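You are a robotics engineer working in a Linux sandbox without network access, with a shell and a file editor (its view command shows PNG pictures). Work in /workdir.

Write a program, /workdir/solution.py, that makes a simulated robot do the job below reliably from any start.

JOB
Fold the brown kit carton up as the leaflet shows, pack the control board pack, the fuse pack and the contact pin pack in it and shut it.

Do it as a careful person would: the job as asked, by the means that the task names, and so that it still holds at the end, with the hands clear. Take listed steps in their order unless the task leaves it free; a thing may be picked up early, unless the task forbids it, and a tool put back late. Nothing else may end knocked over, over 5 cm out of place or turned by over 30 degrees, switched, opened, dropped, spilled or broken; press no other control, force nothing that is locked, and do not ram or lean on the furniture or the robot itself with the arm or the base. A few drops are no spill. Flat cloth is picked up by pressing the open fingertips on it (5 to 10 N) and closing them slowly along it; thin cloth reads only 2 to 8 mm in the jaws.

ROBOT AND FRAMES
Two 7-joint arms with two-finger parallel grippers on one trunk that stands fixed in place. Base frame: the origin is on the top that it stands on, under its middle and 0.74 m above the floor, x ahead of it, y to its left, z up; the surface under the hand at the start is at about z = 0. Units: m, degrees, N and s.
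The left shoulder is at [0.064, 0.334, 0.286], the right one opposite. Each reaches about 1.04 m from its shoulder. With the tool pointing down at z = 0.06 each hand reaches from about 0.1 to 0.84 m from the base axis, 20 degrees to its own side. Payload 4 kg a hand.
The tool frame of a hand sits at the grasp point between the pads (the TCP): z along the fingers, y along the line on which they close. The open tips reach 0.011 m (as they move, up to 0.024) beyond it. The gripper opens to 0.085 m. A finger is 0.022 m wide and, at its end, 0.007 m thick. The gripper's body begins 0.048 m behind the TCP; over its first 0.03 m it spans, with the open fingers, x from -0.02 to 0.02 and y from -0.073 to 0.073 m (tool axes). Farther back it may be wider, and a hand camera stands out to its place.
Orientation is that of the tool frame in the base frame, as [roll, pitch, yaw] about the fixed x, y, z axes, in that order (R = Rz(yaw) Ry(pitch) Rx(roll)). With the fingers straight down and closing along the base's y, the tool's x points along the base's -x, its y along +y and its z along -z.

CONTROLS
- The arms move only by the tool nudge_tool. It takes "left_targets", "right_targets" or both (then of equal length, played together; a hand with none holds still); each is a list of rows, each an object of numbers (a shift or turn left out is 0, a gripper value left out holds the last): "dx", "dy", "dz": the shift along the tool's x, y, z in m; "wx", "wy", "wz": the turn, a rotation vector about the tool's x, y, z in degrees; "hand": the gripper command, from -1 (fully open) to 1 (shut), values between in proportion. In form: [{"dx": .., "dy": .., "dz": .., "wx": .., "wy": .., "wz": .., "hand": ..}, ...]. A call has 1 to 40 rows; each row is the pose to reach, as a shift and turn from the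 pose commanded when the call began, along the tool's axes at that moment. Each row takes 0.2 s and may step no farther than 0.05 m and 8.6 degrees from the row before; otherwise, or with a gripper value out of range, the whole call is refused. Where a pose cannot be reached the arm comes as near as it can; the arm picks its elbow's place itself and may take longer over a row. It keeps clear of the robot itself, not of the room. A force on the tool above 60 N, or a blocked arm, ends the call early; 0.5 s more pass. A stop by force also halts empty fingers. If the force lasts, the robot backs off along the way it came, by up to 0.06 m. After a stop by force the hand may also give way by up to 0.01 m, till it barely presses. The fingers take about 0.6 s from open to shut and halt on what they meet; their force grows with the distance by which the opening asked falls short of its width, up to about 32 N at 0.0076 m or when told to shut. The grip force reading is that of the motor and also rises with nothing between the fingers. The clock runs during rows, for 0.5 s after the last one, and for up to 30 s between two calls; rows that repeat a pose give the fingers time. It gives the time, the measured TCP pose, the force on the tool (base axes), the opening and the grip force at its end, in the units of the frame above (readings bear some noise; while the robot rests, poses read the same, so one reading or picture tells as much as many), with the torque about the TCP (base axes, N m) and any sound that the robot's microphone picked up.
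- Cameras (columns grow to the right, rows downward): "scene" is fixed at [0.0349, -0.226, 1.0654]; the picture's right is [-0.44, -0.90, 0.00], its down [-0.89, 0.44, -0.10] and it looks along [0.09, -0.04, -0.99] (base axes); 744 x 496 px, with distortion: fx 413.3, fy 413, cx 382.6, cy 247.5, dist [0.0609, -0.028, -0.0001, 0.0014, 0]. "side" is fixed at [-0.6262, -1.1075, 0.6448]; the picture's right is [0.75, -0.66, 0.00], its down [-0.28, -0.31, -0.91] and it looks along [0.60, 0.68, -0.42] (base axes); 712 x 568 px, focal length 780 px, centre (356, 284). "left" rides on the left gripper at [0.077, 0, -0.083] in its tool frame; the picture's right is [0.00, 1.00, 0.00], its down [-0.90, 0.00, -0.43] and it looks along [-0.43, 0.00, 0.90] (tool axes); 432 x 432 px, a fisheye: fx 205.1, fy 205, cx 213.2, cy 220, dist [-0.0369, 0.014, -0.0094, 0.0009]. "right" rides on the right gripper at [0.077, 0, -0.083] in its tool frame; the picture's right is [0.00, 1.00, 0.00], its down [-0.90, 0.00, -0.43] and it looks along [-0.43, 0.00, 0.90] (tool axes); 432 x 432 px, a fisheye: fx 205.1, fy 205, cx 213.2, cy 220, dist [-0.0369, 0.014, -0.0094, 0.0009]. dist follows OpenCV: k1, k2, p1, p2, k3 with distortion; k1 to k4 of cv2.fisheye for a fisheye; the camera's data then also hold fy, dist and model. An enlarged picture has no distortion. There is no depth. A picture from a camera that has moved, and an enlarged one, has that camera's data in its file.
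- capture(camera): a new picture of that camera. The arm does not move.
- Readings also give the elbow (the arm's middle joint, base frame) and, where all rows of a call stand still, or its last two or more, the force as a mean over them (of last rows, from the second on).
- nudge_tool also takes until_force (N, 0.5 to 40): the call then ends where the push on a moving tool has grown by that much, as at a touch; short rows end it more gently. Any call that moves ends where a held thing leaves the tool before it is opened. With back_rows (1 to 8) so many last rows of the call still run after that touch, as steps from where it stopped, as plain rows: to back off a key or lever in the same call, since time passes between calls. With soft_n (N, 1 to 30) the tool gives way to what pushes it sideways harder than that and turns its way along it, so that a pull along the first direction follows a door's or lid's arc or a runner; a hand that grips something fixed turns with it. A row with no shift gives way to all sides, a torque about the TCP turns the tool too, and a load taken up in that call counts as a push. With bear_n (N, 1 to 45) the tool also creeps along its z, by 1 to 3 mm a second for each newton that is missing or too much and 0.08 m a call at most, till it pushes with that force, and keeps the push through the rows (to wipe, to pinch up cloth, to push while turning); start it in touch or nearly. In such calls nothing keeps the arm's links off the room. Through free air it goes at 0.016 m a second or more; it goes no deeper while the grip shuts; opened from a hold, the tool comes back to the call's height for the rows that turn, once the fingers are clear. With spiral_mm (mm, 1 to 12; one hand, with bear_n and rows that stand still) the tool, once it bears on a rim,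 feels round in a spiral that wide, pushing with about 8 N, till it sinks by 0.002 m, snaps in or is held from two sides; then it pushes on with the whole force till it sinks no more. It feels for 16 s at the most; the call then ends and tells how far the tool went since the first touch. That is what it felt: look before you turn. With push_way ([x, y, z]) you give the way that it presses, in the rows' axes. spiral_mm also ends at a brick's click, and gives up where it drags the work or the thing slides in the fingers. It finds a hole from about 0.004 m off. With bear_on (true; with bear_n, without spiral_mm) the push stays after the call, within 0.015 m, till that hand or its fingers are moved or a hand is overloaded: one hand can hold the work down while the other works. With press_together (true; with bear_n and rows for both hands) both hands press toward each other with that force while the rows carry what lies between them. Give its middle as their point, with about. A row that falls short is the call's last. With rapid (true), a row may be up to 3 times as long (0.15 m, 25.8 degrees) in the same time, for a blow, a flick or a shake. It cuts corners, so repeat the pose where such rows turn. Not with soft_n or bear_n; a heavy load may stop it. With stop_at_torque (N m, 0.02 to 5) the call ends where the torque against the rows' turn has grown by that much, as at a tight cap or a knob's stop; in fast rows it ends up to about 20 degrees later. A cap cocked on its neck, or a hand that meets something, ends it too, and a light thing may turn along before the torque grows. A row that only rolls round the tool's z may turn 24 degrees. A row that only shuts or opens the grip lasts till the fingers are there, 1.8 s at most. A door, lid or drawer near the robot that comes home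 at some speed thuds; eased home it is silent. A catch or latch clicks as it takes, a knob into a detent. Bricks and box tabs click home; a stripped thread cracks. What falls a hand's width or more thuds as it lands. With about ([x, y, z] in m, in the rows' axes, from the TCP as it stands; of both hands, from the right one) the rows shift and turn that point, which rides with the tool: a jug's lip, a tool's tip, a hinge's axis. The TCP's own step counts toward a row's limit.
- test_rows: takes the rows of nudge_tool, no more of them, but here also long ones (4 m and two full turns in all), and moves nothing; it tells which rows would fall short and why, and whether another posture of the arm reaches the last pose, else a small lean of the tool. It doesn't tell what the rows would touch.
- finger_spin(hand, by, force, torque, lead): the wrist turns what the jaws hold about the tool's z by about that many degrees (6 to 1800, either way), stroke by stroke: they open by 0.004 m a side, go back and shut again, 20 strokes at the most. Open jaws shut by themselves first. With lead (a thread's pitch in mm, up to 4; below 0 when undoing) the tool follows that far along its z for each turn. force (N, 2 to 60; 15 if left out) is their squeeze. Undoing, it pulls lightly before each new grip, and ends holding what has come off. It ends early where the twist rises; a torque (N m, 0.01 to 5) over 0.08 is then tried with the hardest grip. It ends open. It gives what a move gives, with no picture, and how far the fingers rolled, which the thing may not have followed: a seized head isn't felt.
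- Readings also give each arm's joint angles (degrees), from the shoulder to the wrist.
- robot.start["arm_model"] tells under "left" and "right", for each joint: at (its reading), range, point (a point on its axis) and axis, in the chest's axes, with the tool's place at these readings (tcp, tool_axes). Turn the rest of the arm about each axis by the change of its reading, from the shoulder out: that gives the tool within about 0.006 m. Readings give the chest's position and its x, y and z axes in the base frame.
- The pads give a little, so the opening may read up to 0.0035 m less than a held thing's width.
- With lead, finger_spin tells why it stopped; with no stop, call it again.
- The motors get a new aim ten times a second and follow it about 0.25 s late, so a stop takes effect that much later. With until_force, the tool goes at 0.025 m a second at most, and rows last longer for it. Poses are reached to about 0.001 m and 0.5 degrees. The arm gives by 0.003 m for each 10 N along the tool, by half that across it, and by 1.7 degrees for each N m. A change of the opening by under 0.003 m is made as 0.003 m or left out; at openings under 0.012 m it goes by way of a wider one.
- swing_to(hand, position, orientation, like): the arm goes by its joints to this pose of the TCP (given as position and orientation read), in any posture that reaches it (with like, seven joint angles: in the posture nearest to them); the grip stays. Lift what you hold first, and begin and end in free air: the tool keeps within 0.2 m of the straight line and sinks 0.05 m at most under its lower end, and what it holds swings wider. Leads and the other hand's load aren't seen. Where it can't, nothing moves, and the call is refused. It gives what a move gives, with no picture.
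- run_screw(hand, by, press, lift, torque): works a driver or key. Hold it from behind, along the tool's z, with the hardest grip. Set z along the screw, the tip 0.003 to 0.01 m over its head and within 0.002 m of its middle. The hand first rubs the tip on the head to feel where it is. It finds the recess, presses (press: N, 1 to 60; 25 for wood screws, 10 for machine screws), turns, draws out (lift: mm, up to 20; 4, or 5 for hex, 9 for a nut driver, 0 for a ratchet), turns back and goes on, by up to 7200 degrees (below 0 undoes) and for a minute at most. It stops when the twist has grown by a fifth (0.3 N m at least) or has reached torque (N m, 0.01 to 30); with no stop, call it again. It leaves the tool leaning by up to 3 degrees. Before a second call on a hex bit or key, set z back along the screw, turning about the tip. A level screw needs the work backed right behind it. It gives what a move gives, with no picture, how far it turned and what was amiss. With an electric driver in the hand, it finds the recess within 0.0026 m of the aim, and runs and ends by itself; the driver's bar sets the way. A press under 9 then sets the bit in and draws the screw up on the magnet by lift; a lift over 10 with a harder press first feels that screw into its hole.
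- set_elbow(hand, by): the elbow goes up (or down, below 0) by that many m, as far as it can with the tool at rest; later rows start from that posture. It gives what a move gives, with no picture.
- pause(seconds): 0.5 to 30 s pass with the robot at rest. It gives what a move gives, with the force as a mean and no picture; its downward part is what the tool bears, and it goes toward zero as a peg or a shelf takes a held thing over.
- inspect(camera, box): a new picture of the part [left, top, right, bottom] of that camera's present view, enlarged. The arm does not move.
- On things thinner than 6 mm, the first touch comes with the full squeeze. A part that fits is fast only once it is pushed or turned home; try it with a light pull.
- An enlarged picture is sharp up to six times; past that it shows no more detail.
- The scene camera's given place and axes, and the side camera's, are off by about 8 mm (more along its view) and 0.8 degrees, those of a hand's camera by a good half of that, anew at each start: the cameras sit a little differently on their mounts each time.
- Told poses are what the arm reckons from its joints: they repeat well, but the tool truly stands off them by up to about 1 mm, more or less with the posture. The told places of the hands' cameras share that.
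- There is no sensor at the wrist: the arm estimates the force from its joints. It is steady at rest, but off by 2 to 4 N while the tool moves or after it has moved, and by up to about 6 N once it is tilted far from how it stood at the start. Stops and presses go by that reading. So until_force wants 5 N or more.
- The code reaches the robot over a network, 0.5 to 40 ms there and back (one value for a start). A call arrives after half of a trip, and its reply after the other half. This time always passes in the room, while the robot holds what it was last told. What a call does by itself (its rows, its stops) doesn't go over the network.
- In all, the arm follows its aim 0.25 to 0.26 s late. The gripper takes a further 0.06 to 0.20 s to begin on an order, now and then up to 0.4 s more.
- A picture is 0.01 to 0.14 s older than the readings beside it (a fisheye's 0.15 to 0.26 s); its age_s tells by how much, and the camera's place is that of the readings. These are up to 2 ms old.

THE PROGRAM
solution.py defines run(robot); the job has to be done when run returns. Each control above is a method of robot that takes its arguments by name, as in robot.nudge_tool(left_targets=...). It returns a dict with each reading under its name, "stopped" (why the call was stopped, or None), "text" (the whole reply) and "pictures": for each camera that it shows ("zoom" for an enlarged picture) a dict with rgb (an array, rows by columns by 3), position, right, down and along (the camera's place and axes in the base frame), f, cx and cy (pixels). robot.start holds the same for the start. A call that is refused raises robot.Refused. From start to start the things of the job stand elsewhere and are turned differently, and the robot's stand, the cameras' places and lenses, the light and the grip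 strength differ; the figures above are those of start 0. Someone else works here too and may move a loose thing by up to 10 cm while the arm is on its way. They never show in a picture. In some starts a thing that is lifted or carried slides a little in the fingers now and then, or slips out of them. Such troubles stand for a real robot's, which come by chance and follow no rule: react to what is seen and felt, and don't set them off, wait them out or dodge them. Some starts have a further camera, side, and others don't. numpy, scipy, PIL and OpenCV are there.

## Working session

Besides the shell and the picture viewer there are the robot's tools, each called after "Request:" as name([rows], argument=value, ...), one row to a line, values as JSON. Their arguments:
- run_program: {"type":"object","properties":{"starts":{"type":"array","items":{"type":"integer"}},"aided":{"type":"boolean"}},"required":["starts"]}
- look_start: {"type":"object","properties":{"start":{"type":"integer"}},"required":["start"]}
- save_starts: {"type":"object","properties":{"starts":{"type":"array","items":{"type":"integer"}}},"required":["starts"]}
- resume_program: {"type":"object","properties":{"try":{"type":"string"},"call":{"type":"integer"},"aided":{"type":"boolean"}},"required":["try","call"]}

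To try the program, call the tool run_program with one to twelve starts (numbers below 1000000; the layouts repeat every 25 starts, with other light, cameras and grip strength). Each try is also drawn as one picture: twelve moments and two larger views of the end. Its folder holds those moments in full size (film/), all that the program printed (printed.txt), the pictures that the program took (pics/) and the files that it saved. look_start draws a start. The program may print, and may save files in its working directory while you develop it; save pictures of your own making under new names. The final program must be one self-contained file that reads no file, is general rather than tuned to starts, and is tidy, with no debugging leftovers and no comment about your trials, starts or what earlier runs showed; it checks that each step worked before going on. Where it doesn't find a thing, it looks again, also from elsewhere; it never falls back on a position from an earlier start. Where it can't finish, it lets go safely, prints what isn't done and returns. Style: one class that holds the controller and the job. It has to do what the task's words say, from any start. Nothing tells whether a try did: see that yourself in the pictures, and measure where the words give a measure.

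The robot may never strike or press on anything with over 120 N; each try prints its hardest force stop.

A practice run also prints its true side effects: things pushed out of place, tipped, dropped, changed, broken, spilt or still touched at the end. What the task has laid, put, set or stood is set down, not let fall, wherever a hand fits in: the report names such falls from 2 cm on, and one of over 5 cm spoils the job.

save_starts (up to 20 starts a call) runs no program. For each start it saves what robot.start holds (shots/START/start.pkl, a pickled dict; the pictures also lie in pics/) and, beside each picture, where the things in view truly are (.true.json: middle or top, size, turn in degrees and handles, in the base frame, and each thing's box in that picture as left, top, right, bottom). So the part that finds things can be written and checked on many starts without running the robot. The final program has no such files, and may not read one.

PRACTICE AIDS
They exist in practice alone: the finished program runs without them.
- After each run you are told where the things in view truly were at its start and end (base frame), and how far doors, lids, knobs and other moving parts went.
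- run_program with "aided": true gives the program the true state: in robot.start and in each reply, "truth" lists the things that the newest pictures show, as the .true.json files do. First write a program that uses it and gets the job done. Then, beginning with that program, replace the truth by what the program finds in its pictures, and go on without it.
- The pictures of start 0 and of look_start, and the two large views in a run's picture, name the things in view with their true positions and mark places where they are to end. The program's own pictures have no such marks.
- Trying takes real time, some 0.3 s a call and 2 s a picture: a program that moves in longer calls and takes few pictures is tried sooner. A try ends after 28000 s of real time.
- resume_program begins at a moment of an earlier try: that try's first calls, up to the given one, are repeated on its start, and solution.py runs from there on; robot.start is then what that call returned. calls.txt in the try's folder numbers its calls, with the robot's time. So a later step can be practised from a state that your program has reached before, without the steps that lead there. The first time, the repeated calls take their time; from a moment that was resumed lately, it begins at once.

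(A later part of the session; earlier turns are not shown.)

```bash
cd /workdir; cat dev/p0_head.py
```

```text
"""Folds the kit carton up as its leaflet shows, packs the three packs in it and shuts it."""
import re
from collections import namedtuple
from functools import partial
from itertools import product

import cv2
import numpy as np
from scipy.optimize import least_squares
from scipy.spatial import cKDTree
from scipy.spatial.transform import Rotation

HANDS = ("left", "right")
OTHER = {"left": "right", "right": "left"}
UP = np.array([0.0, 0.0, 1.0])
WIDE = 0.085                                    # full opening of a gripper
FINGER_WIDTH, FINGER_THICK = 0.022, 0.007
CARD = 0.003                                    # thickness of the card
FAIR = 4.0                                      # plans that cost less keep well clear of limits and things
KINDS = UNKNOWN, TABLE, BROWN, WHITE, BY_ARM, PINK, GREEN, BLUE = range(8)   # what a pixel shows


def _both_halves(half):
    return half + [(-u, v) for u, v in reversed(half)]


def _blank():
    """The flat blank in mm; u runs across it, v from the front wall to the lid.

    For each panel: its parent, a point of its crease, the way from the crease outward, its outline.
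    """
    def strip(parent, way, half):
        return parent, (0, half[0][1]), (0, way), _both_halves(half)

    panels = {
        "floor": (None, (0, 0), (0, 1), _both_halves([(91.5, -76.7), (91.5, 76.7)])),
        "front": strip("floor", -1, [(93, -76.7), (93, -124.7)]),
        "rim": strip("front", -1, [(88.7, -124.7), (88.7, -131.2)]),
        "inner": strip("rim", -1, [(88.5, -131.2), (85.7, -176.2), (68, -176.2), (66, -179.5),
                                   (35, -179.5), (33, -176.2)]),
        "back": strip("floor", 1, [(91.5, 76.7), (91.5, 124.5)]),
        "lid": strip("back", 1, [(87.3, 124.5), (87.3, 267.6)]),
        "flap": strip("lid", 1, [(82, 267.6), (70.7, 307)]),
    }
    for sign, end in ((1, "far"), (-1, "near")):
        for name, parent, crease, way, outline in (
            ("side", "floor", (91.5, 0), (1, 0), [(91.5, -73.5), (139.5, -73.5), (139.5, 73.5), (91.5, 73.5)]),
            ("front ear", end + " side", (116, -73.3), (0, -1),
             [(94.6, -73.3), (137.5, -73.3), (137.5, -111.5), (127.5, -131.7), (94.6, -131.7)]),
            ("back ear", end + " side", (116, 73.3), (0, 1),
             [(94.6, 73.3), (137.5, 73.3), (137.5, 107.5), (127.5, 127.5), (94.6, 127.5)]),
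            ("wing", "lid", (87, 210), (1, 0),
             [(87, 131), (95, 132.5), (103, 138), (112, 148), (120, 160), (127, 175), (127, 245.5), (87, 260)]),
        ):
            panels[f"{end} {name}"] = (parent, (sign * crease[0], crease[1]), (sign * way[0], way[1]),
                                       [(sign * u, v) for u, v in outline])
    return panels


Panel = namedtuple("Panel", "parent crease way outline")
PANELS = {name: Panel(parent, np.array([*crease, 0.0]) / 1000, np.array([*way, 0.0]),
                      np.array([(u, v, 0.0) for u, v in outline]) / 1000)
          for name, (parent, crease, way, outline) in _blank().items()}

# The packs in the order of packing: colour; length, width and height; where each goes in the carton (u, v);
# and whether it lies there with its length across, in which case it is gripped by its ends.
Pack = namedtuple("Pack", "kind size place across")
PACKS = {"control board pack": Pack(GREEN, (0.085, 0.056, 0.020), (-0.035, -0.013), False),
         "fuse pack": Pack(PINK, (0.060, 0.040, 0.018), (0.033, 0.045), True),
         "contact pin pack": Pack(BLUE, (0.065, 0.036, 0.018), (0.037, -0.020), False)}
LEAFLET = np.array([(0, -0.21, 0), (0, 0.21, 0), (0.135, 0.21, 0.265), (0.135, -0.21, 0.265)])   # its leaning face

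CELL = 0.005                                    # the map of the table
MAP = np.stack(np.meshgrid(np.arange(-0.4, 0.7, CELL), np.arange(-0.9, 0.9, CELL), 0.0, indexing="ij"), -1)[:, :, 0]

# Balls round a hand, in its tool frame: x, y, z, radius, and the share of the opening that adds to y.
HAND_BALLS = np.array(
    [(0, s * y, z, r, s * k) for s in (1, -1) for y, z, r, k in
     ((0.004, 0.010, 0.012, 0.5), (0.008, -0.012, 0.014, 0.5), (0.020, -0.036, 0.020, 0.4), (0.040, -0.062, 0.022, 0.15))]
    + [(0, 0, -0.075, 0.038, 0), (0, 0, -0.12, 0.042, 0), (0, 0, -0.17, 0.044, 0), (0, 0, -0.215, 0.044, 0),
       (0, 0, -0.26, 0.046, 0), (0.082, 0, -0.092, 0.022, 0), (-0.05, 0, -0.066, 0.02, 0), (-0.05, 0, -0.095, 0.02, 0),
       (0.055, 0.025, -0.16, 0.026, 0), (0.055, -0.025, -0.16, 0.026, 0),
       (0.02, 0, 0.008, 0.03, 0), (-0.02, 0, 0.008, 0.03, 0)])
FINGER_BALLS, LOAD_BALLS = [0, 1, 4, 5], [len(HAND_BALLS) - 2, len(HAND_BALLS) - 1]
ARM_BALLS = [(1, 3, k) for k in (0.3, 0.48, 0.66, 0.84, 1.0)] + [(3, 5, k) for k in (0.2, 0.4, 0.6, 0.8, 1.0)]
RADII = np.r_[HAND_BALLS[:, 3], [0.05] * len(ARM_BALLS)]

Step = namedtuple("Step", "pose width")                  # a tool pose and the opening that goes with it
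Stroke = namedtuple("Stroke", "steps pace hold", defaults=[0])   # steps played in one go, then a rest in s
Move = namedtuple("Move", "hand steps cost tag")         # one way to do a stroke
Plan = namedtuple("Plan", "move joints balls cost")      # that way, with the arm's postures along it
# A two-handed step: the ways to do it, the ways to hold the carton meanwhile, the panels that it moves.
Work = namedtuple("Work", "moves pins moving", defaults=[()])
# A fold: its crease, the works that can make it, how one is played, the angles that it leaves, the least that will do.
Fold = namedtuple("Fold", "name works play after least")
# A picture: the camera's name, pose and lens; each pixel's colour and kind.
View = namedtuple("View", "camera pose lens colours kinds")
LID = ("back", "lid", "flap", "far wing", "near wing")
FRONT = ("front", "rim", "inner")


class Stuck(Exception):
    """A step of the job cannot be done."""


def unit(v):
    v = np.asarray(v, float)
    return v / np.linalg.norm(v, axis=-1, keepdims=True)


def turn(axis, degrees):
    x, y, z = axis
    cross = np.array([[0, -z, y], [z, 0, -x], [-y, x, 0]]) / np.sqrt(x * x + y * y + z * z)
    return np.eye(3) + np.sin(np.radians(degrees)) * cross + (1 - np.cos(np.radians(degrees))) * cross @ cross


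def frame(axes, origin):
    pose = np.eye(4)
    pose[:3, :3], pose[:3, 3] = axes, origin
    return pose


def apply(pose, points):
    return np.asarray(points, float) @ pose[:3, :3].T + pose[:3, 3]


def moved(step, shift):
    return Step(frame(step.pose[:3, :3], step.pose[:3, 3] + shift), step.width)


def tool_axes(closing, lean=(0, 0, 0)):
    """Fingers down and closing along `closing`; then the wrist leans along `lean`, by its length in degrees."""
    y = unit(closing)
    axes = np.column_stack([np.cross(y, -UP), y, -UP])
    size = np.linalg.norm(lean)
    return turn(np.cross(UP, lean), size) @ axes if size > 1e-9 else axes


def tip_length(width):
    """How far the fingertips reach beyond the TCP at this opening."""
    return 0.024 - 0.057 * (1 - np.sqrt(1 - (width / 0.114 - 0.087) ** 2))


def tip_at(point, axes, width=0.0):
    return Step(frame(axes, np.asarray(point) - tip_length(width) * axes[:, 2]), width)


def tip_of(step):
    return apply(step.pose, (0, 0, tip_length(step.width)))


def tip_corner(axes, toward):
    """From the middle of the shut fingertips to their edge or corner that reaches farthest that way."""
    share = np.clip(unit(toward) @ axes[:, :2] / 0.05, -1, 1)
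    return axes[:, :2] @ (share * (FINGER_WIDTH / 2, FINGER_THICK))


def open_tip(axes, finger, toward):
    """From the middle between the wide open fingertips to the point of the one on the `finger` side
    that reaches farthest that way."""
    side = np.sign(axes[:, 1] @ finger)
    corners = np.array([(x, side * (WIDE / 2 + y), z) for x in (-0.01, 0.01) for y, z in ((0, 0), (0.007, 0), (0.0115, -0.003))]) @ axes.T
    reach = corners @ unit(toward)
    return corners[reach > reach.max() - 0.0005].mean(0)


def move_of(hand, strokes, cost):
    strokes = [Stroke(*stroke) for stroke in strokes]
    return Move(hand, [step for stroke in strokes for step in stroke.steps], cost, strokes)


def steps_between(a, b, length, degrees=7.0):
    """Even steps from a to b (without a), with the fingertips on a straight line."""
    spin = Rotation.from_matrix(a.pose[:3, :3].T @ b.pose[:3, :3]).as_rotvec()
    start, end = tip_of(a), tip_of(b)
    count = int(max(np.linalg.norm(end - start) / length, np.degrees(np.linalg.norm(spin)) / degrees) - 1e-6) + 1
    return [tip_at(start + k * (end - start), a.pose[:3, :3] @ Rotation.from_rotvec(k * spin).as_matrix(),
                   a.width + k * (b.width - a.width)) for k in np.arange(1, count + 1) / count]


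def on_table(x, y, yaw):
    return frame(turn(UP, yaw), (x, y, 0))


def shifted(pose, x, y, yaw):
    """A pose turned about its own origin and shifted, both in the plane of the table."""
    return frame(turn(UP, yaw) @ pose[:3, :3], pose[:3, 3] + (x, y, 0))


def turn_between(a, b):
    spin = b[:3, :3] @ a[:3, :3].T
    return np.degrees(np.arctan2(spin[1, 0], spin[0, 0]))


def apart(a, b, lever=0.15):
    """How far two poses on the table differ, in m; a turn counts with this lever."""
    return max(np.linalg.norm((a - b)[:2, 3]), lever * np.radians(abs(turn_between(a, b))))


def toward(a, b, share):
    return shifted(a, *(share * (b - a)[:2, 3]), share * turn_between(a, b))


def poses_between(a, b, count):
    return [toward(a, b, share) for share in np.linspace(0, 1, count)]


def panel_pose(name, angles):
    """Takes a panel's points in the flat blank to where they are with the creases at these angles."""
    panel = PANELS[name]
    if panel.parent is None:
        return np.eye(4)
    fold = turn((panel.way[1], -panel.way[0], 0), angles.get(name, 0.0))
    return panel_pose(panel.parent, angles) @ frame(fold, panel.crease - fold @ panel.crease)


def rectangle(length, width, height):
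    return np.array([(1, 1, 2), (-1, 1, 2), (-1, -1, 2), (1, -1, 2)]) * (length, width, height) / 2


def border(outline, pitch):
    """Points about `pitch` apart round an outline."""
    return np.concatenate([np.linspace(a, b, int(np.linalg.norm(b - a) / pitch) + 1, endpoint=False)
                           for a, b in zip(outline, np.roll(outline, -1, axis=0))])


def fill(outline, pitch):
    """Points about `pitch` apart over a flat convex outline."""
    middle = np.mean(outline, axis=0)
    rings = int(np.linalg.norm(outline - middle, axis=1).max() / pitch) + 1
    return np.concatenate([middle[None]] + [border(middle + k * (outline - middle), pitch) for k in np.arange(1, rings + 1) / rings])


def cells(points):
    """The map's cells under these points."""
    index = np.round((np.asarray(points)[..., :2] - MAP[0, 0, :2]) / CELL).astype(int)
    return tuple(np.moveaxis(np.clip(index, 0, np.array(MAP.shape[:2]) - 1), -1, 0))


def distance_in(area):
    """For each cell of the map, how far it lies inside the area."""
    return CELL * cv2.distanceTransform(area.astype(np.uint8), cv2.DIST_L2, 5)


def sample(picture, pixels):
    pixels = np.clip(pixels, -9, 9999).astype(np.float32)
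    if picture.dtype == np.float32:
        return cv2.remap(picture, pixels, None, cv2.INTER_LINEAR)
    column, row = np.moveaxis(np.round(pixels).astype(int), -1, 0)
    inside = (row >= 0) & (row < picture.shape[0]) & (column >= 0) & (column < picture.shape[1])
    return picture[row * inside, column * inside] * inside


OUTLINES = {name: border(panel.outline, 0.007) for name, panel in PANELS.items()}
SURFACES = {name: fill(panel.outline, 0.014) for name, panel in PANELS.items()}
```

```bash
cd /workdir; cat dev/p1_motion.py
```

```text
class CartonPacker:
    def __init__(self, robot):
        self.robot = robot
        self.state = robot.start
        self.sounds = []
        self.aim = {hand: self.measured(hand) for hand in HANDS}
        self.arms = {hand: self.read_arm(hand) for hand in HANDS}
        self.mounts = self.mount_balls()
        self.random = np.random.default_rng(0)
        self.pinning = None          # (hand, spot on the blank) while a hand pins the carton down
        self.carrying = None         # the hand that holds a pack
        self.carton = frame(np.eye(3), CARD / 2 * UP)    # from the blank's (u, v, up) to the base frame
        self.planned = self.carton   # where the carton was when the present moves were planned
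        self.angles = dict.fromkeys(PANELS, 0.0)         # crease angles in degrees
        self.leaflet = self.clutter = np.zeros((0, 3))   # points on the leaflet, and on other things that lie around
        self.packs = {}              # the pose of each loose pack that has been found
        self.packed = {}             # the pose, in the carton, of each pack that is in its place
        self.casts = {}              # each camera's colour cast
        self.camera_errors = {camera: np.zeros(6) for camera in ("scene", *HANDS)}
        self.bare = np.zeros(MAP.shape[:2], bool)        # where the table was seen with nothing on it
        self.inland = self.open = np.zeros(MAP.shape[:2])   # how far a place is from the table's edge, and from things
        self.update_obstacles()

    # ------------------------------------------------------------------ readings and plain moves

    def note(self, reply):
        self.state = reply
        self.sounds += [line for line in reply["text"].splitlines() if "click" in line]
        return reply

    def measured(self, hand):
        axes = Rotation.from_euler("xyz", self.state[hand + "_orientation"], degrees=True).as_matrix()
        return Step(frame(axes, self.state[hand + "_position"]), min(WIDE, self.state[hand + "_grip_width"]))

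    def joints(self, hand):
        return np.radians(self.state[hand + "_joint angles"])

    def lag(self, hand):
        """How far the tool stands off its aim, which tells what pushes on it."""
        return self.measured(hand).pose[:3, 3] - self.aim[hand].pose[:3, 3]

    def play(self, paths, pace=0.02, **options):
        """Moves the hands through their steps, `pace` m a row at most. Tells whether all were reached."""
        rows = {}
        for hand, steps in paths.items():
            rows[hand] = [row for a, b in zip([self.aim[hand], *steps], steps) for row in steps_between(a, b, pace)]
        first, count = 0, max(map(len, rows.values()))
        while first < count:
            batch = {hand: [steps[min(k, len(steps) - 1)] for k in range(first, min(count, first + 40))]
                     for hand, steps in rows.items()}
            targets = {hand + "_targets": [self.row(hand, step) for step in steps] for hand, steps in batch.items()}
            reply = self.note(self.robot.nudge_tool(**targets, **options))
            short = bool(reply["stopped"]) or "out of reach" in reply["text"]
            for hand, steps in batch.items():
                self.aim[hand] = Step(self.measured(hand).pose, steps[-1].width) if short else steps[-1]
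            card_slid = re.search(r"stopped in row (\d+).*held thing left", reply["text"])
            if card_slid and not self.carrying:
                done = first + int(card_slid[1])
                for hand, steps in rows.items():
                    self.aim[hand] = Step(self.aim[hand].pose, steps[min(done, len(steps)) - 1].width)
                return done >= count or self.play({hand: steps[min(done, len(steps) - 1):] for hand, steps in rows.items()}, pace, **options)
            if short:
                return False
            first += 40
        return True

    def row(self, hand, step):
        change = np.linalg.inv(self.aim[hand].pose) @ step.pose
        spin = Rotation.from_matrix(change[:3, :3]).as_rotvec(degrees=True)
        values = (*change[:3, 3], *spin, np.clip(1 - 2 * step.width / WIDE, -1, 1))
        return dict(zip(("dx", "dy", "dz", "wx", "wy", "wz", "hand"), map(float, values)))

    def grip(self, hand, width):
        step = Step(self.aim[hand].pose, width)
        self.note(self.robot.nudge_tool(**{hand + "_targets": [self.row(hand, step)]}))
        self.aim[hand] = step

    def swing(self, hand, joints):
        pose = self.forward(hand, joints)[0]
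        try:
            reply = self.note(self.robot.swing_to(
                hand=hand, position=pose[:3, 3].tolist(), like=np.degrees(joints).tolist(),
                orientation=Rotation.from_matrix(pose[:3, :3]).as_euler("xyz", degrees=True).tolist()))
        except self.robot.Refused:
            return False
        self.aim[hand] = Step(self.measured(hand).pose if reply["stopped"] else pose, self.aim[hand].width)
        return not reply["stopped"]

    # ------------------------------------------------------------------ kinematics

    def read_arm(self, hand):
        model, chest = self.robot.start["arm_model"][hand], np.array(self.robot.start["chest position"])
        axes = unit(model["axis"])
        cross = np.array([np.cross(axis, -np.eye(3)) for axis in axes])
        low, high = np.radians(model["range"]).T
        return dict(at=np.radians(model["at"]), low=low, high=high, axes=axes, cross=cross, cross2=cross @ cross,
                    points=np.array(model["point"]) + chest,
                    tool=frame(np.array(model["tool_axes"]).T, np.array(model["tcp"]) + chest))

    def forward(self, hand, joints):
        """The tool's pose, and a point and the axis of each joint, for any array of postures."""
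        arm = self.arms[hand]
        change = (joints - arm["at"])[..., None, None]
        turns = np.eye(3) + np.sin(change) * arm["cross"] + (1 - np.cos(change)) * arm["cross2"]
        shape = joints.shape[:-1]
        axes, shift = np.broadcast_to(np.eye(3), shape + (3, 3)), np.zeros(shape + (3,))
        points, ways = [], []
        for k in range(7):
            points.append(axes @ arm["points"][k] + shift)
            ways.append(axes @ arm["axes"][k])
            axes = axes @ turns[..., k, :, :]
            shift = points[-1] - axes @ arm["points"][k]
        pose = np.zeros(shape + (4, 4))
        pose[..., :3, :] = axes @ arm["tool"][:3]
        pose[..., :3, 3] += shift
        pose[..., 3, 3] = 1
        return pose, np.stack(points, -2), np.stack(ways, -2)

    def inverse(self, hand, joints, goals, rounds):
        """Damped least squares from these postures to these poses: the postures, and what each still misses."""
        arm = self.arms[hand]
        for k in range(rounds + 1):
            pose, points, ways = self.forward(hand, joints)
            spin = np.cross(pose[:, :3, :3], goals[:, :3, :3], axis=1).sum(2) / 2
            miss = np.concatenate([goals[:, :3, 3] - pose[:, :3, 3], 0.3 * spin], axis=1)
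            if k == rounds:
                return joints, np.linalg.norm(miss, axis=1)
            effect = np.concatenate([np.cross(ways, pose[:, None, :3, 3] - points), 0.3 * ways], axis=2)
            change = (effect @ np.linalg.solve(effect.transpose(0, 2, 1) @ effect + 1e-4 * np.eye(6), miss[..., None]))[..., 0]
            change *= np.minimum(1, 0.5 / (np.abs(change).max(axis=1, keepdims=True) + 1e-9))
            joints = np.clip(joints + change, arm["low"], arm["high"])

    def first_guesses(self, hand, poses):
        """For each pose a few elbow-up postures that nearly reach it, worked out for an arm without offsets."""
        def about(axis, angles):
            return Rotation.from_rotvec(angles.reshape(-1, 1) * np.eye(3)[axis]).as_matrix().reshape(*angles.shape, 3, 3)

        upright, points, ways = self.forward(hand, np.zeros(7))
        upper, fore, tool = np.diff([*points[[1, 3, 5], 2], upright[2, 3]])
        signs = np.sign(ways.sum(1))
        target = (poses[:, :3, 3] - tool * poses[:, :3, 2] - (*points[0, :2], points[1, 2]))[:, None]
        elbow = np.arccos(np.clip(((target ** 2).sum(-1) - upper ** 2 - fore ** 2) / (2 * upper * fore), -1, 1))
        elbow, swivel = np.broadcast_arrays(elbow, np.radians([-44, -20, 0, 20, 44]))
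        x, y, z = fore * np.sin(elbow) * np.cos(swivel), fore * np.sin(elbow) * np.sin(swivel), upper + fore * np.cos(elbow)
        slope = np.arccos(np.clip(target[..., 2] / np.hypot(x, z), -1, 1))
        base = np.arctan2(target[..., 1], target[..., 0]) - np.arctan2(y, np.hypot(x, z) * np.sin(slope))
        shoulder = slope - np.arctan2(x, z)
        forearm = about(2, base) @ about(1, shoulder) @ about(2, swivel) @ about(1, elbow)
        rest = np.swapaxes(forearm, -1, -2) @ (poses[:, :3, :3] @ upright[:3, :3].T)[:, None]
        twist = np.arctan(rest[..., 1, 2] / (rest[..., 0, 2] + 1e-9))
        rest = about(2, -twist) @ rest
        joints = np.stack([base, shoulder, swivel, elbow, twist, np.arctan2(rest[..., 0, 2], rest[..., 2, 2]),
                           np.arctan2(rest[..., 1, 0], rest[..., 1, 1])], -1)
        return signs * ((joints + np.pi) % (2 * np.pi) - np.pi)

    # ------------------------------------------------------------------ clearance

    def mount_balls(self):
        """The robot's fixed parts as balls (x, y, z, radius): the camera mast and the feet of the arms."""
        mast = [(0, 0, 0.02, 0.05), (0, 0, 0.045, 0.048), (-0.17, 0, 0.8, 0.11)]
        mast += [(x, 0, 0.095, 0.027) for x in (-0.07, -0.04, 0, 0.025, 0.047)]
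        mast += [(-0.26 * (z - 0.1), 0, z, 0.024) for z in np.arange(0.12, 0.75, 0.035)]
        feet = [(*self.arms[hand]["points"][0, :2], z, 0.066) for hand in HANDS for z in np.arange(0.02, 0.31, 0.04)]
        return np.array(mast + feet)

    def carton_points(self, pose=None, without=()):
        pose = self.carton if pose is None else pose
        return np.concatenate([apply(pose @ panel_pose(name, self.angles), SURFACES[name])
                               for name in PANELS if name not in without] + [np.zeros((0, 3))])

    def pack_points(self, name):
        pose = self.packs[name] if name in self.packs else self.carton @ self.packed[name]
        return apply(pose, fill(rectangle(*PACKS[name].size), 0.012))

    def update_obstacles(self, without=()):
        far_away = np.array([[9.0, 9.0, 9.0]])
        packs = [self.pack_points(name) for name in (*self.packs, *self.packed) if name not in without]
        self.fixed = cKDTree(np.concatenate([far_away, self.leaflet, self.clutter, *packs]))
        card = self.carton_points(without=without)
        self.card = cKDTree(np.concatenate([far_away, card[card[:, 2] > 0.008]]))

    def balls(self, hand, joints, width):
        """Middles of the balls that enclose the arm, for any array of postures."""
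        pose, points, _ = self.forward(hand, joints)
        width = np.broadcast_to(width, joints.shape[:-1])[..., None]
        local = np.broadcast_to(HAND_BALLS[:, :3], joints.shape[:-1] + (len(HAND_BALLS), 3)).copy()
        local[..., 1] += width * HAND_BALLS[:, 4]
        local[..., FINGER_BALLS, 2] += tip_length(width) - 0.024
        if self.carrying != hand:
            local[..., LOAD_BALLS, :] = (0, 0, -0.12)
        on_hand = local @ np.swapaxes(pose[..., :3, :3], -1, -2) + pose[..., None, :3, 3]
        on_arm = np.stack([(1 - k) * points[..., a, :] + k * points[..., b, :] for a, b, k in ARM_BALLS], -2)
        return np.concatenate([on_hand, on_arm], -2)

    def balls_now(self, hand):
        return self.balls(hand, self.joints(hand), self.aim[hand].width)

    def clearance(self, balls, slack=None):
        """Least gap to the room, the carton and the robot's fixed parts.

        With a slack the fingers may touch the table; with one above zero also the carton,
        which the rest of the hand may then come so much nearer to.
        """
        flat = balls.reshape(-1, 3)
        shape = balls.shape[:-1]
        card = self.card.query(flat, distance_upper_bound=0.085)[0].reshape(shape) - RADII
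        table = balls[..., 2] - RADII
        if slack is not None:
            table[..., FINGER_BALLS] = 1
        if slack:
            card[..., FINGER_BALLS] = 1
        card = np.minimum(card, table) + (slack or 0)
        fixed = self.fixed.query(flat, distance_upper_bound=0.085)[0].reshape(shape) - RADII
        near = flat[:, 0] < 0.21
        square = (flat[near] ** 2).sum(1)[:, None] + (self.mounts[:, :3] ** 2).sum(1) - 2 * flat[near] @ self.mounts[:, :3].T
        mounts = np.full(len(flat), 0.09)
        mounts[near] = (np.sqrt(np.abs(square)) - self.mounts[:, 3]).min(1)
        mounts = mounts.reshape(shape) - RADII
        mounts[..., len(HAND_BALLS)] = 1
        return np.minimum(np.minimum(card, fixed), mounts).min(-1)

    @staticmethod
    def gap(balls, others):
        """Least gap between an arm in any array of postures and all the `others`, which are the other arm's balls."""
        others = np.reshape(others, (-1, len(RADII), 3))
        low, high = balls.reshape(-1, 3).min(0) - 0.15, balls.reshape(-1, 3).max(0) + 0.15
        keep = np.ones(others.shape[:2], bool)
        keep[1:] = (np.diff(np.floor(others / 0.012), axis=0) != 0).any(-1)
        keep &= ((others > low) & (others < high)).all(-1)
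        radii, others = np.broadcast_to(RADII, keep.shape)[keep].astype(np.float32), others[keep].astype(np.float32)
        flat = balls.reshape(-1, 3).astype(np.float32)
        square = flat @ (-2 * others.T)
        square += (others ** 2).sum(-1)
        square += (flat ** 2).sum(-1)[:, None] + np.float32(1e-6)
        nearest = (np.sqrt(square, out=square) - radii).min(-1, initial=0.15)
        return (nearest.reshape(balls.shape[:-1]) - RADII).min(-1)

    # ------------------------------------------------------------------ planning

    def plans(self, moves, slack=0.012, samples=12):
        """Those of the moves that an arm can follow, with a posture for each, the best first."""
        found = []
        for hand in HANDS:
            own = [move for move in moves if move.hand == hand]
            if not own:
                continue
            arm, count = self.arms[hand], min(samples, max(len(move.steps) for move in own))
            picks = [[move.steps[int(round(k))] for k in np.linspace(0, len(move.steps) - 1, count)] for move in own]
            poses = np.array([[step.pose for step in steps] for steps in picks])
            widths = np.array([[step.width for step in steps] for steps in picks])
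            guesses = self.first_guesses(hand, poses[:, 0])
            which = np.repeat(np.arange(len(own)), guesses.shape[1])
            track = guesses.reshape(-1, 1, 7)
            good = ((track > arm["low"]) & (track < arm["high"])).all((1, 2))
            track, which = track[good], which[good]
            for k in range(count):
                if not len(which):
                    break
                joints, miss = self.inverse(hand, track[:, -1], poses[which, k], 4 if k else 3)
                room = np.minimum(joints - arm["low"], arm["high"] - joints).min(1)
                good = (miss < 0.002) & (room > np.radians(3))
                track, which = np.concatenate([track, joints[:, None]], axis=1)[good], which[good]
            if not len(which):
                continue
            track = track[:, 1:]
            balls = self.balls(hand, track, widths[which])
            free = self.clearance(balls, slack).min(1)
            room = np.degrees(np.minimum(track - arm["low"], arm["high"] - track).min((1, 2)))
            cost = (np.array([own[k].cost for k in which]) + 2 * np.clip(1 - room / 15, 0, 1) ** 2
                    + 3 * np.clip(1 - free / 0.03, 0, 1) ** 2 + 0.15 * np.abs(np.diff(track, axis=1)).max(2).sum(1)
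                    + 0.1 * np.abs(track[:, 0] - self.joints(hand)).max(1)
                    + 0.3 * np.abs(track[:, :, 2]).max(1) ** 2 + 0.2 * np.abs(track[:, :, 4]).max(1) ** 2)
            kept = {}
            for k in np.argsort(cost):
                alike = kept.setdefault(which[k], [])
                if free[k] > 0.003 and len(alike) < 3 and all(np.abs(track[k, 0] - other).max() > 0.3 for other in alike):
                    alike.append(track[k, 0])
                    found.append(Plan(own[which[k]], track[k], balls[k], cost[k]))
        return sorted(found, key=lambda plan: plan.cost)

    def best_beside(self, plans, hand, others, limit=np.inf):
        """The best of this hand's plans while the other arm takes these postures: (cost, plan)."""
        plans, best = [plan for plan in plans if plan.move.hand == hand], (limit, None)
        for first in range(0, len(plans), 60):
            batch = plans[first:first + 60]
            if batch[0].cost >= best[0]:
                break
            balls = np.array([plan.balls for plan in batch])
            gap = self.gap(balls, others).min(1)
            costs = np.where(gap > 0.012, 3 * np.clip(1 - gap / 0.05, 0, 1) ** 2, np.inf) + [plan.cost for plan in batch]
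            if costs.min() < best[0]:
                best = (costs.min(), batch[int(costs.argmin())])
        return best

    def best_pair(self, firsts, seconds):
        """The best two plans that the two arms can carry out side by side: (cost, first, second)."""
        best = (np.inf, None, None)
        for hand in HANDS:
            for first in [plan for plan in firsts if plan.move.hand == hand][:16]:
                cost, second = self.best_beside(seconds, OTHER[hand], first.balls, best[0] - first.cost)
                if second:
                    best = (cost + first.cost, first, second)
        return best

    def route(self, hand, goal, width):
        """Postures to swing through to the goal, clear of everything; None if there are none."""
        arm, start, others = self.arms[hand], self.joints(hand), self.balls_now(OTHER[hand])

        def free(joints):
            balls = self.balls(hand, joints, width)
            return np.minimum(self.clearance(balls), self.gap(balls, others) - 0.01)

        along = np.linspace(0, 1, 17)[:, None]
        at_start, at_goal = free(np.array([start, goal])) - 0.004

        def clear(a, b):
            joints = a[..., None, :] + along * (b - a)[..., None, :]
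            need = np.minimum(0.025, np.minimum(at_start + 0.04 * np.abs(joints - start).max(-1),
                                                at_goal + 0.04 * np.abs(joints - goal).max(-1)))
            return (free(joints) > need).all(-1)

        if clear(start, goal):
            return [goal]
        for spread in (0.15, 0.3, 0.5, 0.7):
            share = self.random.uniform(0, 1, (150, 1))
            vias = start + share * (goal - start) + spread * (self.random.normal(size=(150, 7)) - (0, 0.8, 0, 0.3, 0, 0, 0))
            vias = np.clip(vias, arm["low"] + 0.1, arm["high"] - 0.1)
            vias = vias[free(vias) > 0.03]
            if not len(vias):
                continue
            early, late = vias[clear(start, vias)], vias[clear(vias, goal)]
            pairs = sorted(product(early, late), key=lambda pair: np.linalg.norm(
                np.diff([start, *pair, goal], axis=0), axis=1).sum() + 0.3 * (pair[0] != pair[1]).any())
            for a, b in pairs[:40]:
                if (a == b).all():
                    return [a, goal]
                if clear(a, b):
                    return [a, b, goal]
        return None

    def travel(self, hand, goal, width=None):
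        """Brings the arm to a posture through free air. Tells whether it got there."""
        width = self.aim[hand].width if width is None else width
        for _ in range(2):
            if np.abs(goal - self.joints(hand)).max() < 0.02:
                break
            route = self.route(hand, goal, max(width, self.aim[hand].width) if width else 0.0)
            if route is None:
                return False
            if not width and self.aim[hand].width:
                self.grip(hand, 0.0)
            if all(self.swing_in_parts(hand, joints) for joints in route):
                break
        else:
            return False
        if abs(width - self.aim[hand].width) > 1e-4:
            self.grip(hand, width)
        return True

    def swing_in_parts(self, hand, goal, depth=2):
        if self.swing(hand, goal):
            return True
        return (depth > 0 and not self.state["stopped"]
                and self.swing_in_parts(hand, (self.joints(hand) + goal) / 2, depth - 1)
                and self.swing_in_parts(hand, goal, depth - 1))

    def park(self, hand, *others):
        """Takes the arm up and out to its own side, clear of the other arm's coming postures."""
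        postures = np.radians([(bearing, shoulder, 0, elbow, 0, 180 - shoulder - elbow, 0)
                               for bearing in (-10, -35, -60, -90, 15) for shoulder, elbow in ((10, 85), (0, 80))])
        postures[:, 6] = self.joints(hand)[6]
        balls = self.balls(hand, postures, self.aim[hand].width)
        room = np.minimum(self.clearance(balls), self.gap(balls, [self.balls_now(OTHER[hand]), *(one for more in others for one in more)]) - 0.05)
        order = np.argsort(np.abs(postures - self.joints(hand)).max(1) + 50 * np.clip(0.03 - room, 0, None))
        return any(self.travel(hand, postures[k]) for k in order[:4])

    def make_way(self, plan):
        """Moves the other arm aside if it stands where this plan's arm has to work."""
        other = OTHER[plan.move.hand]
        if self.gap(plan.balls, self.balls_now(other)).min() < 0.05:
            self.park(other, plan.balls)

    def take_up(self, *plans):
        """Brings each plan's arm to its first posture, moving an arm that is in the way aside."""
        def arrive(plan):
            return self.travel(plan.move.hand, plan.joints[0], plan.move.steps[0].width)

        if all(arrive(plan) for plan in plans) or all(arrive(plan) for plan in plans[::-1]):
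            return
        for plan in plans:
            other = OTHER[plan.move.hand]
            if (not self.pinning or self.pinning[0] != other) and self.park(other, plan.balls[:1]):
                if arrive(plan) and all(arrive(rest) for rest in plans):
                    return
        raise Stuck("an arm finds no free way to its work")
```

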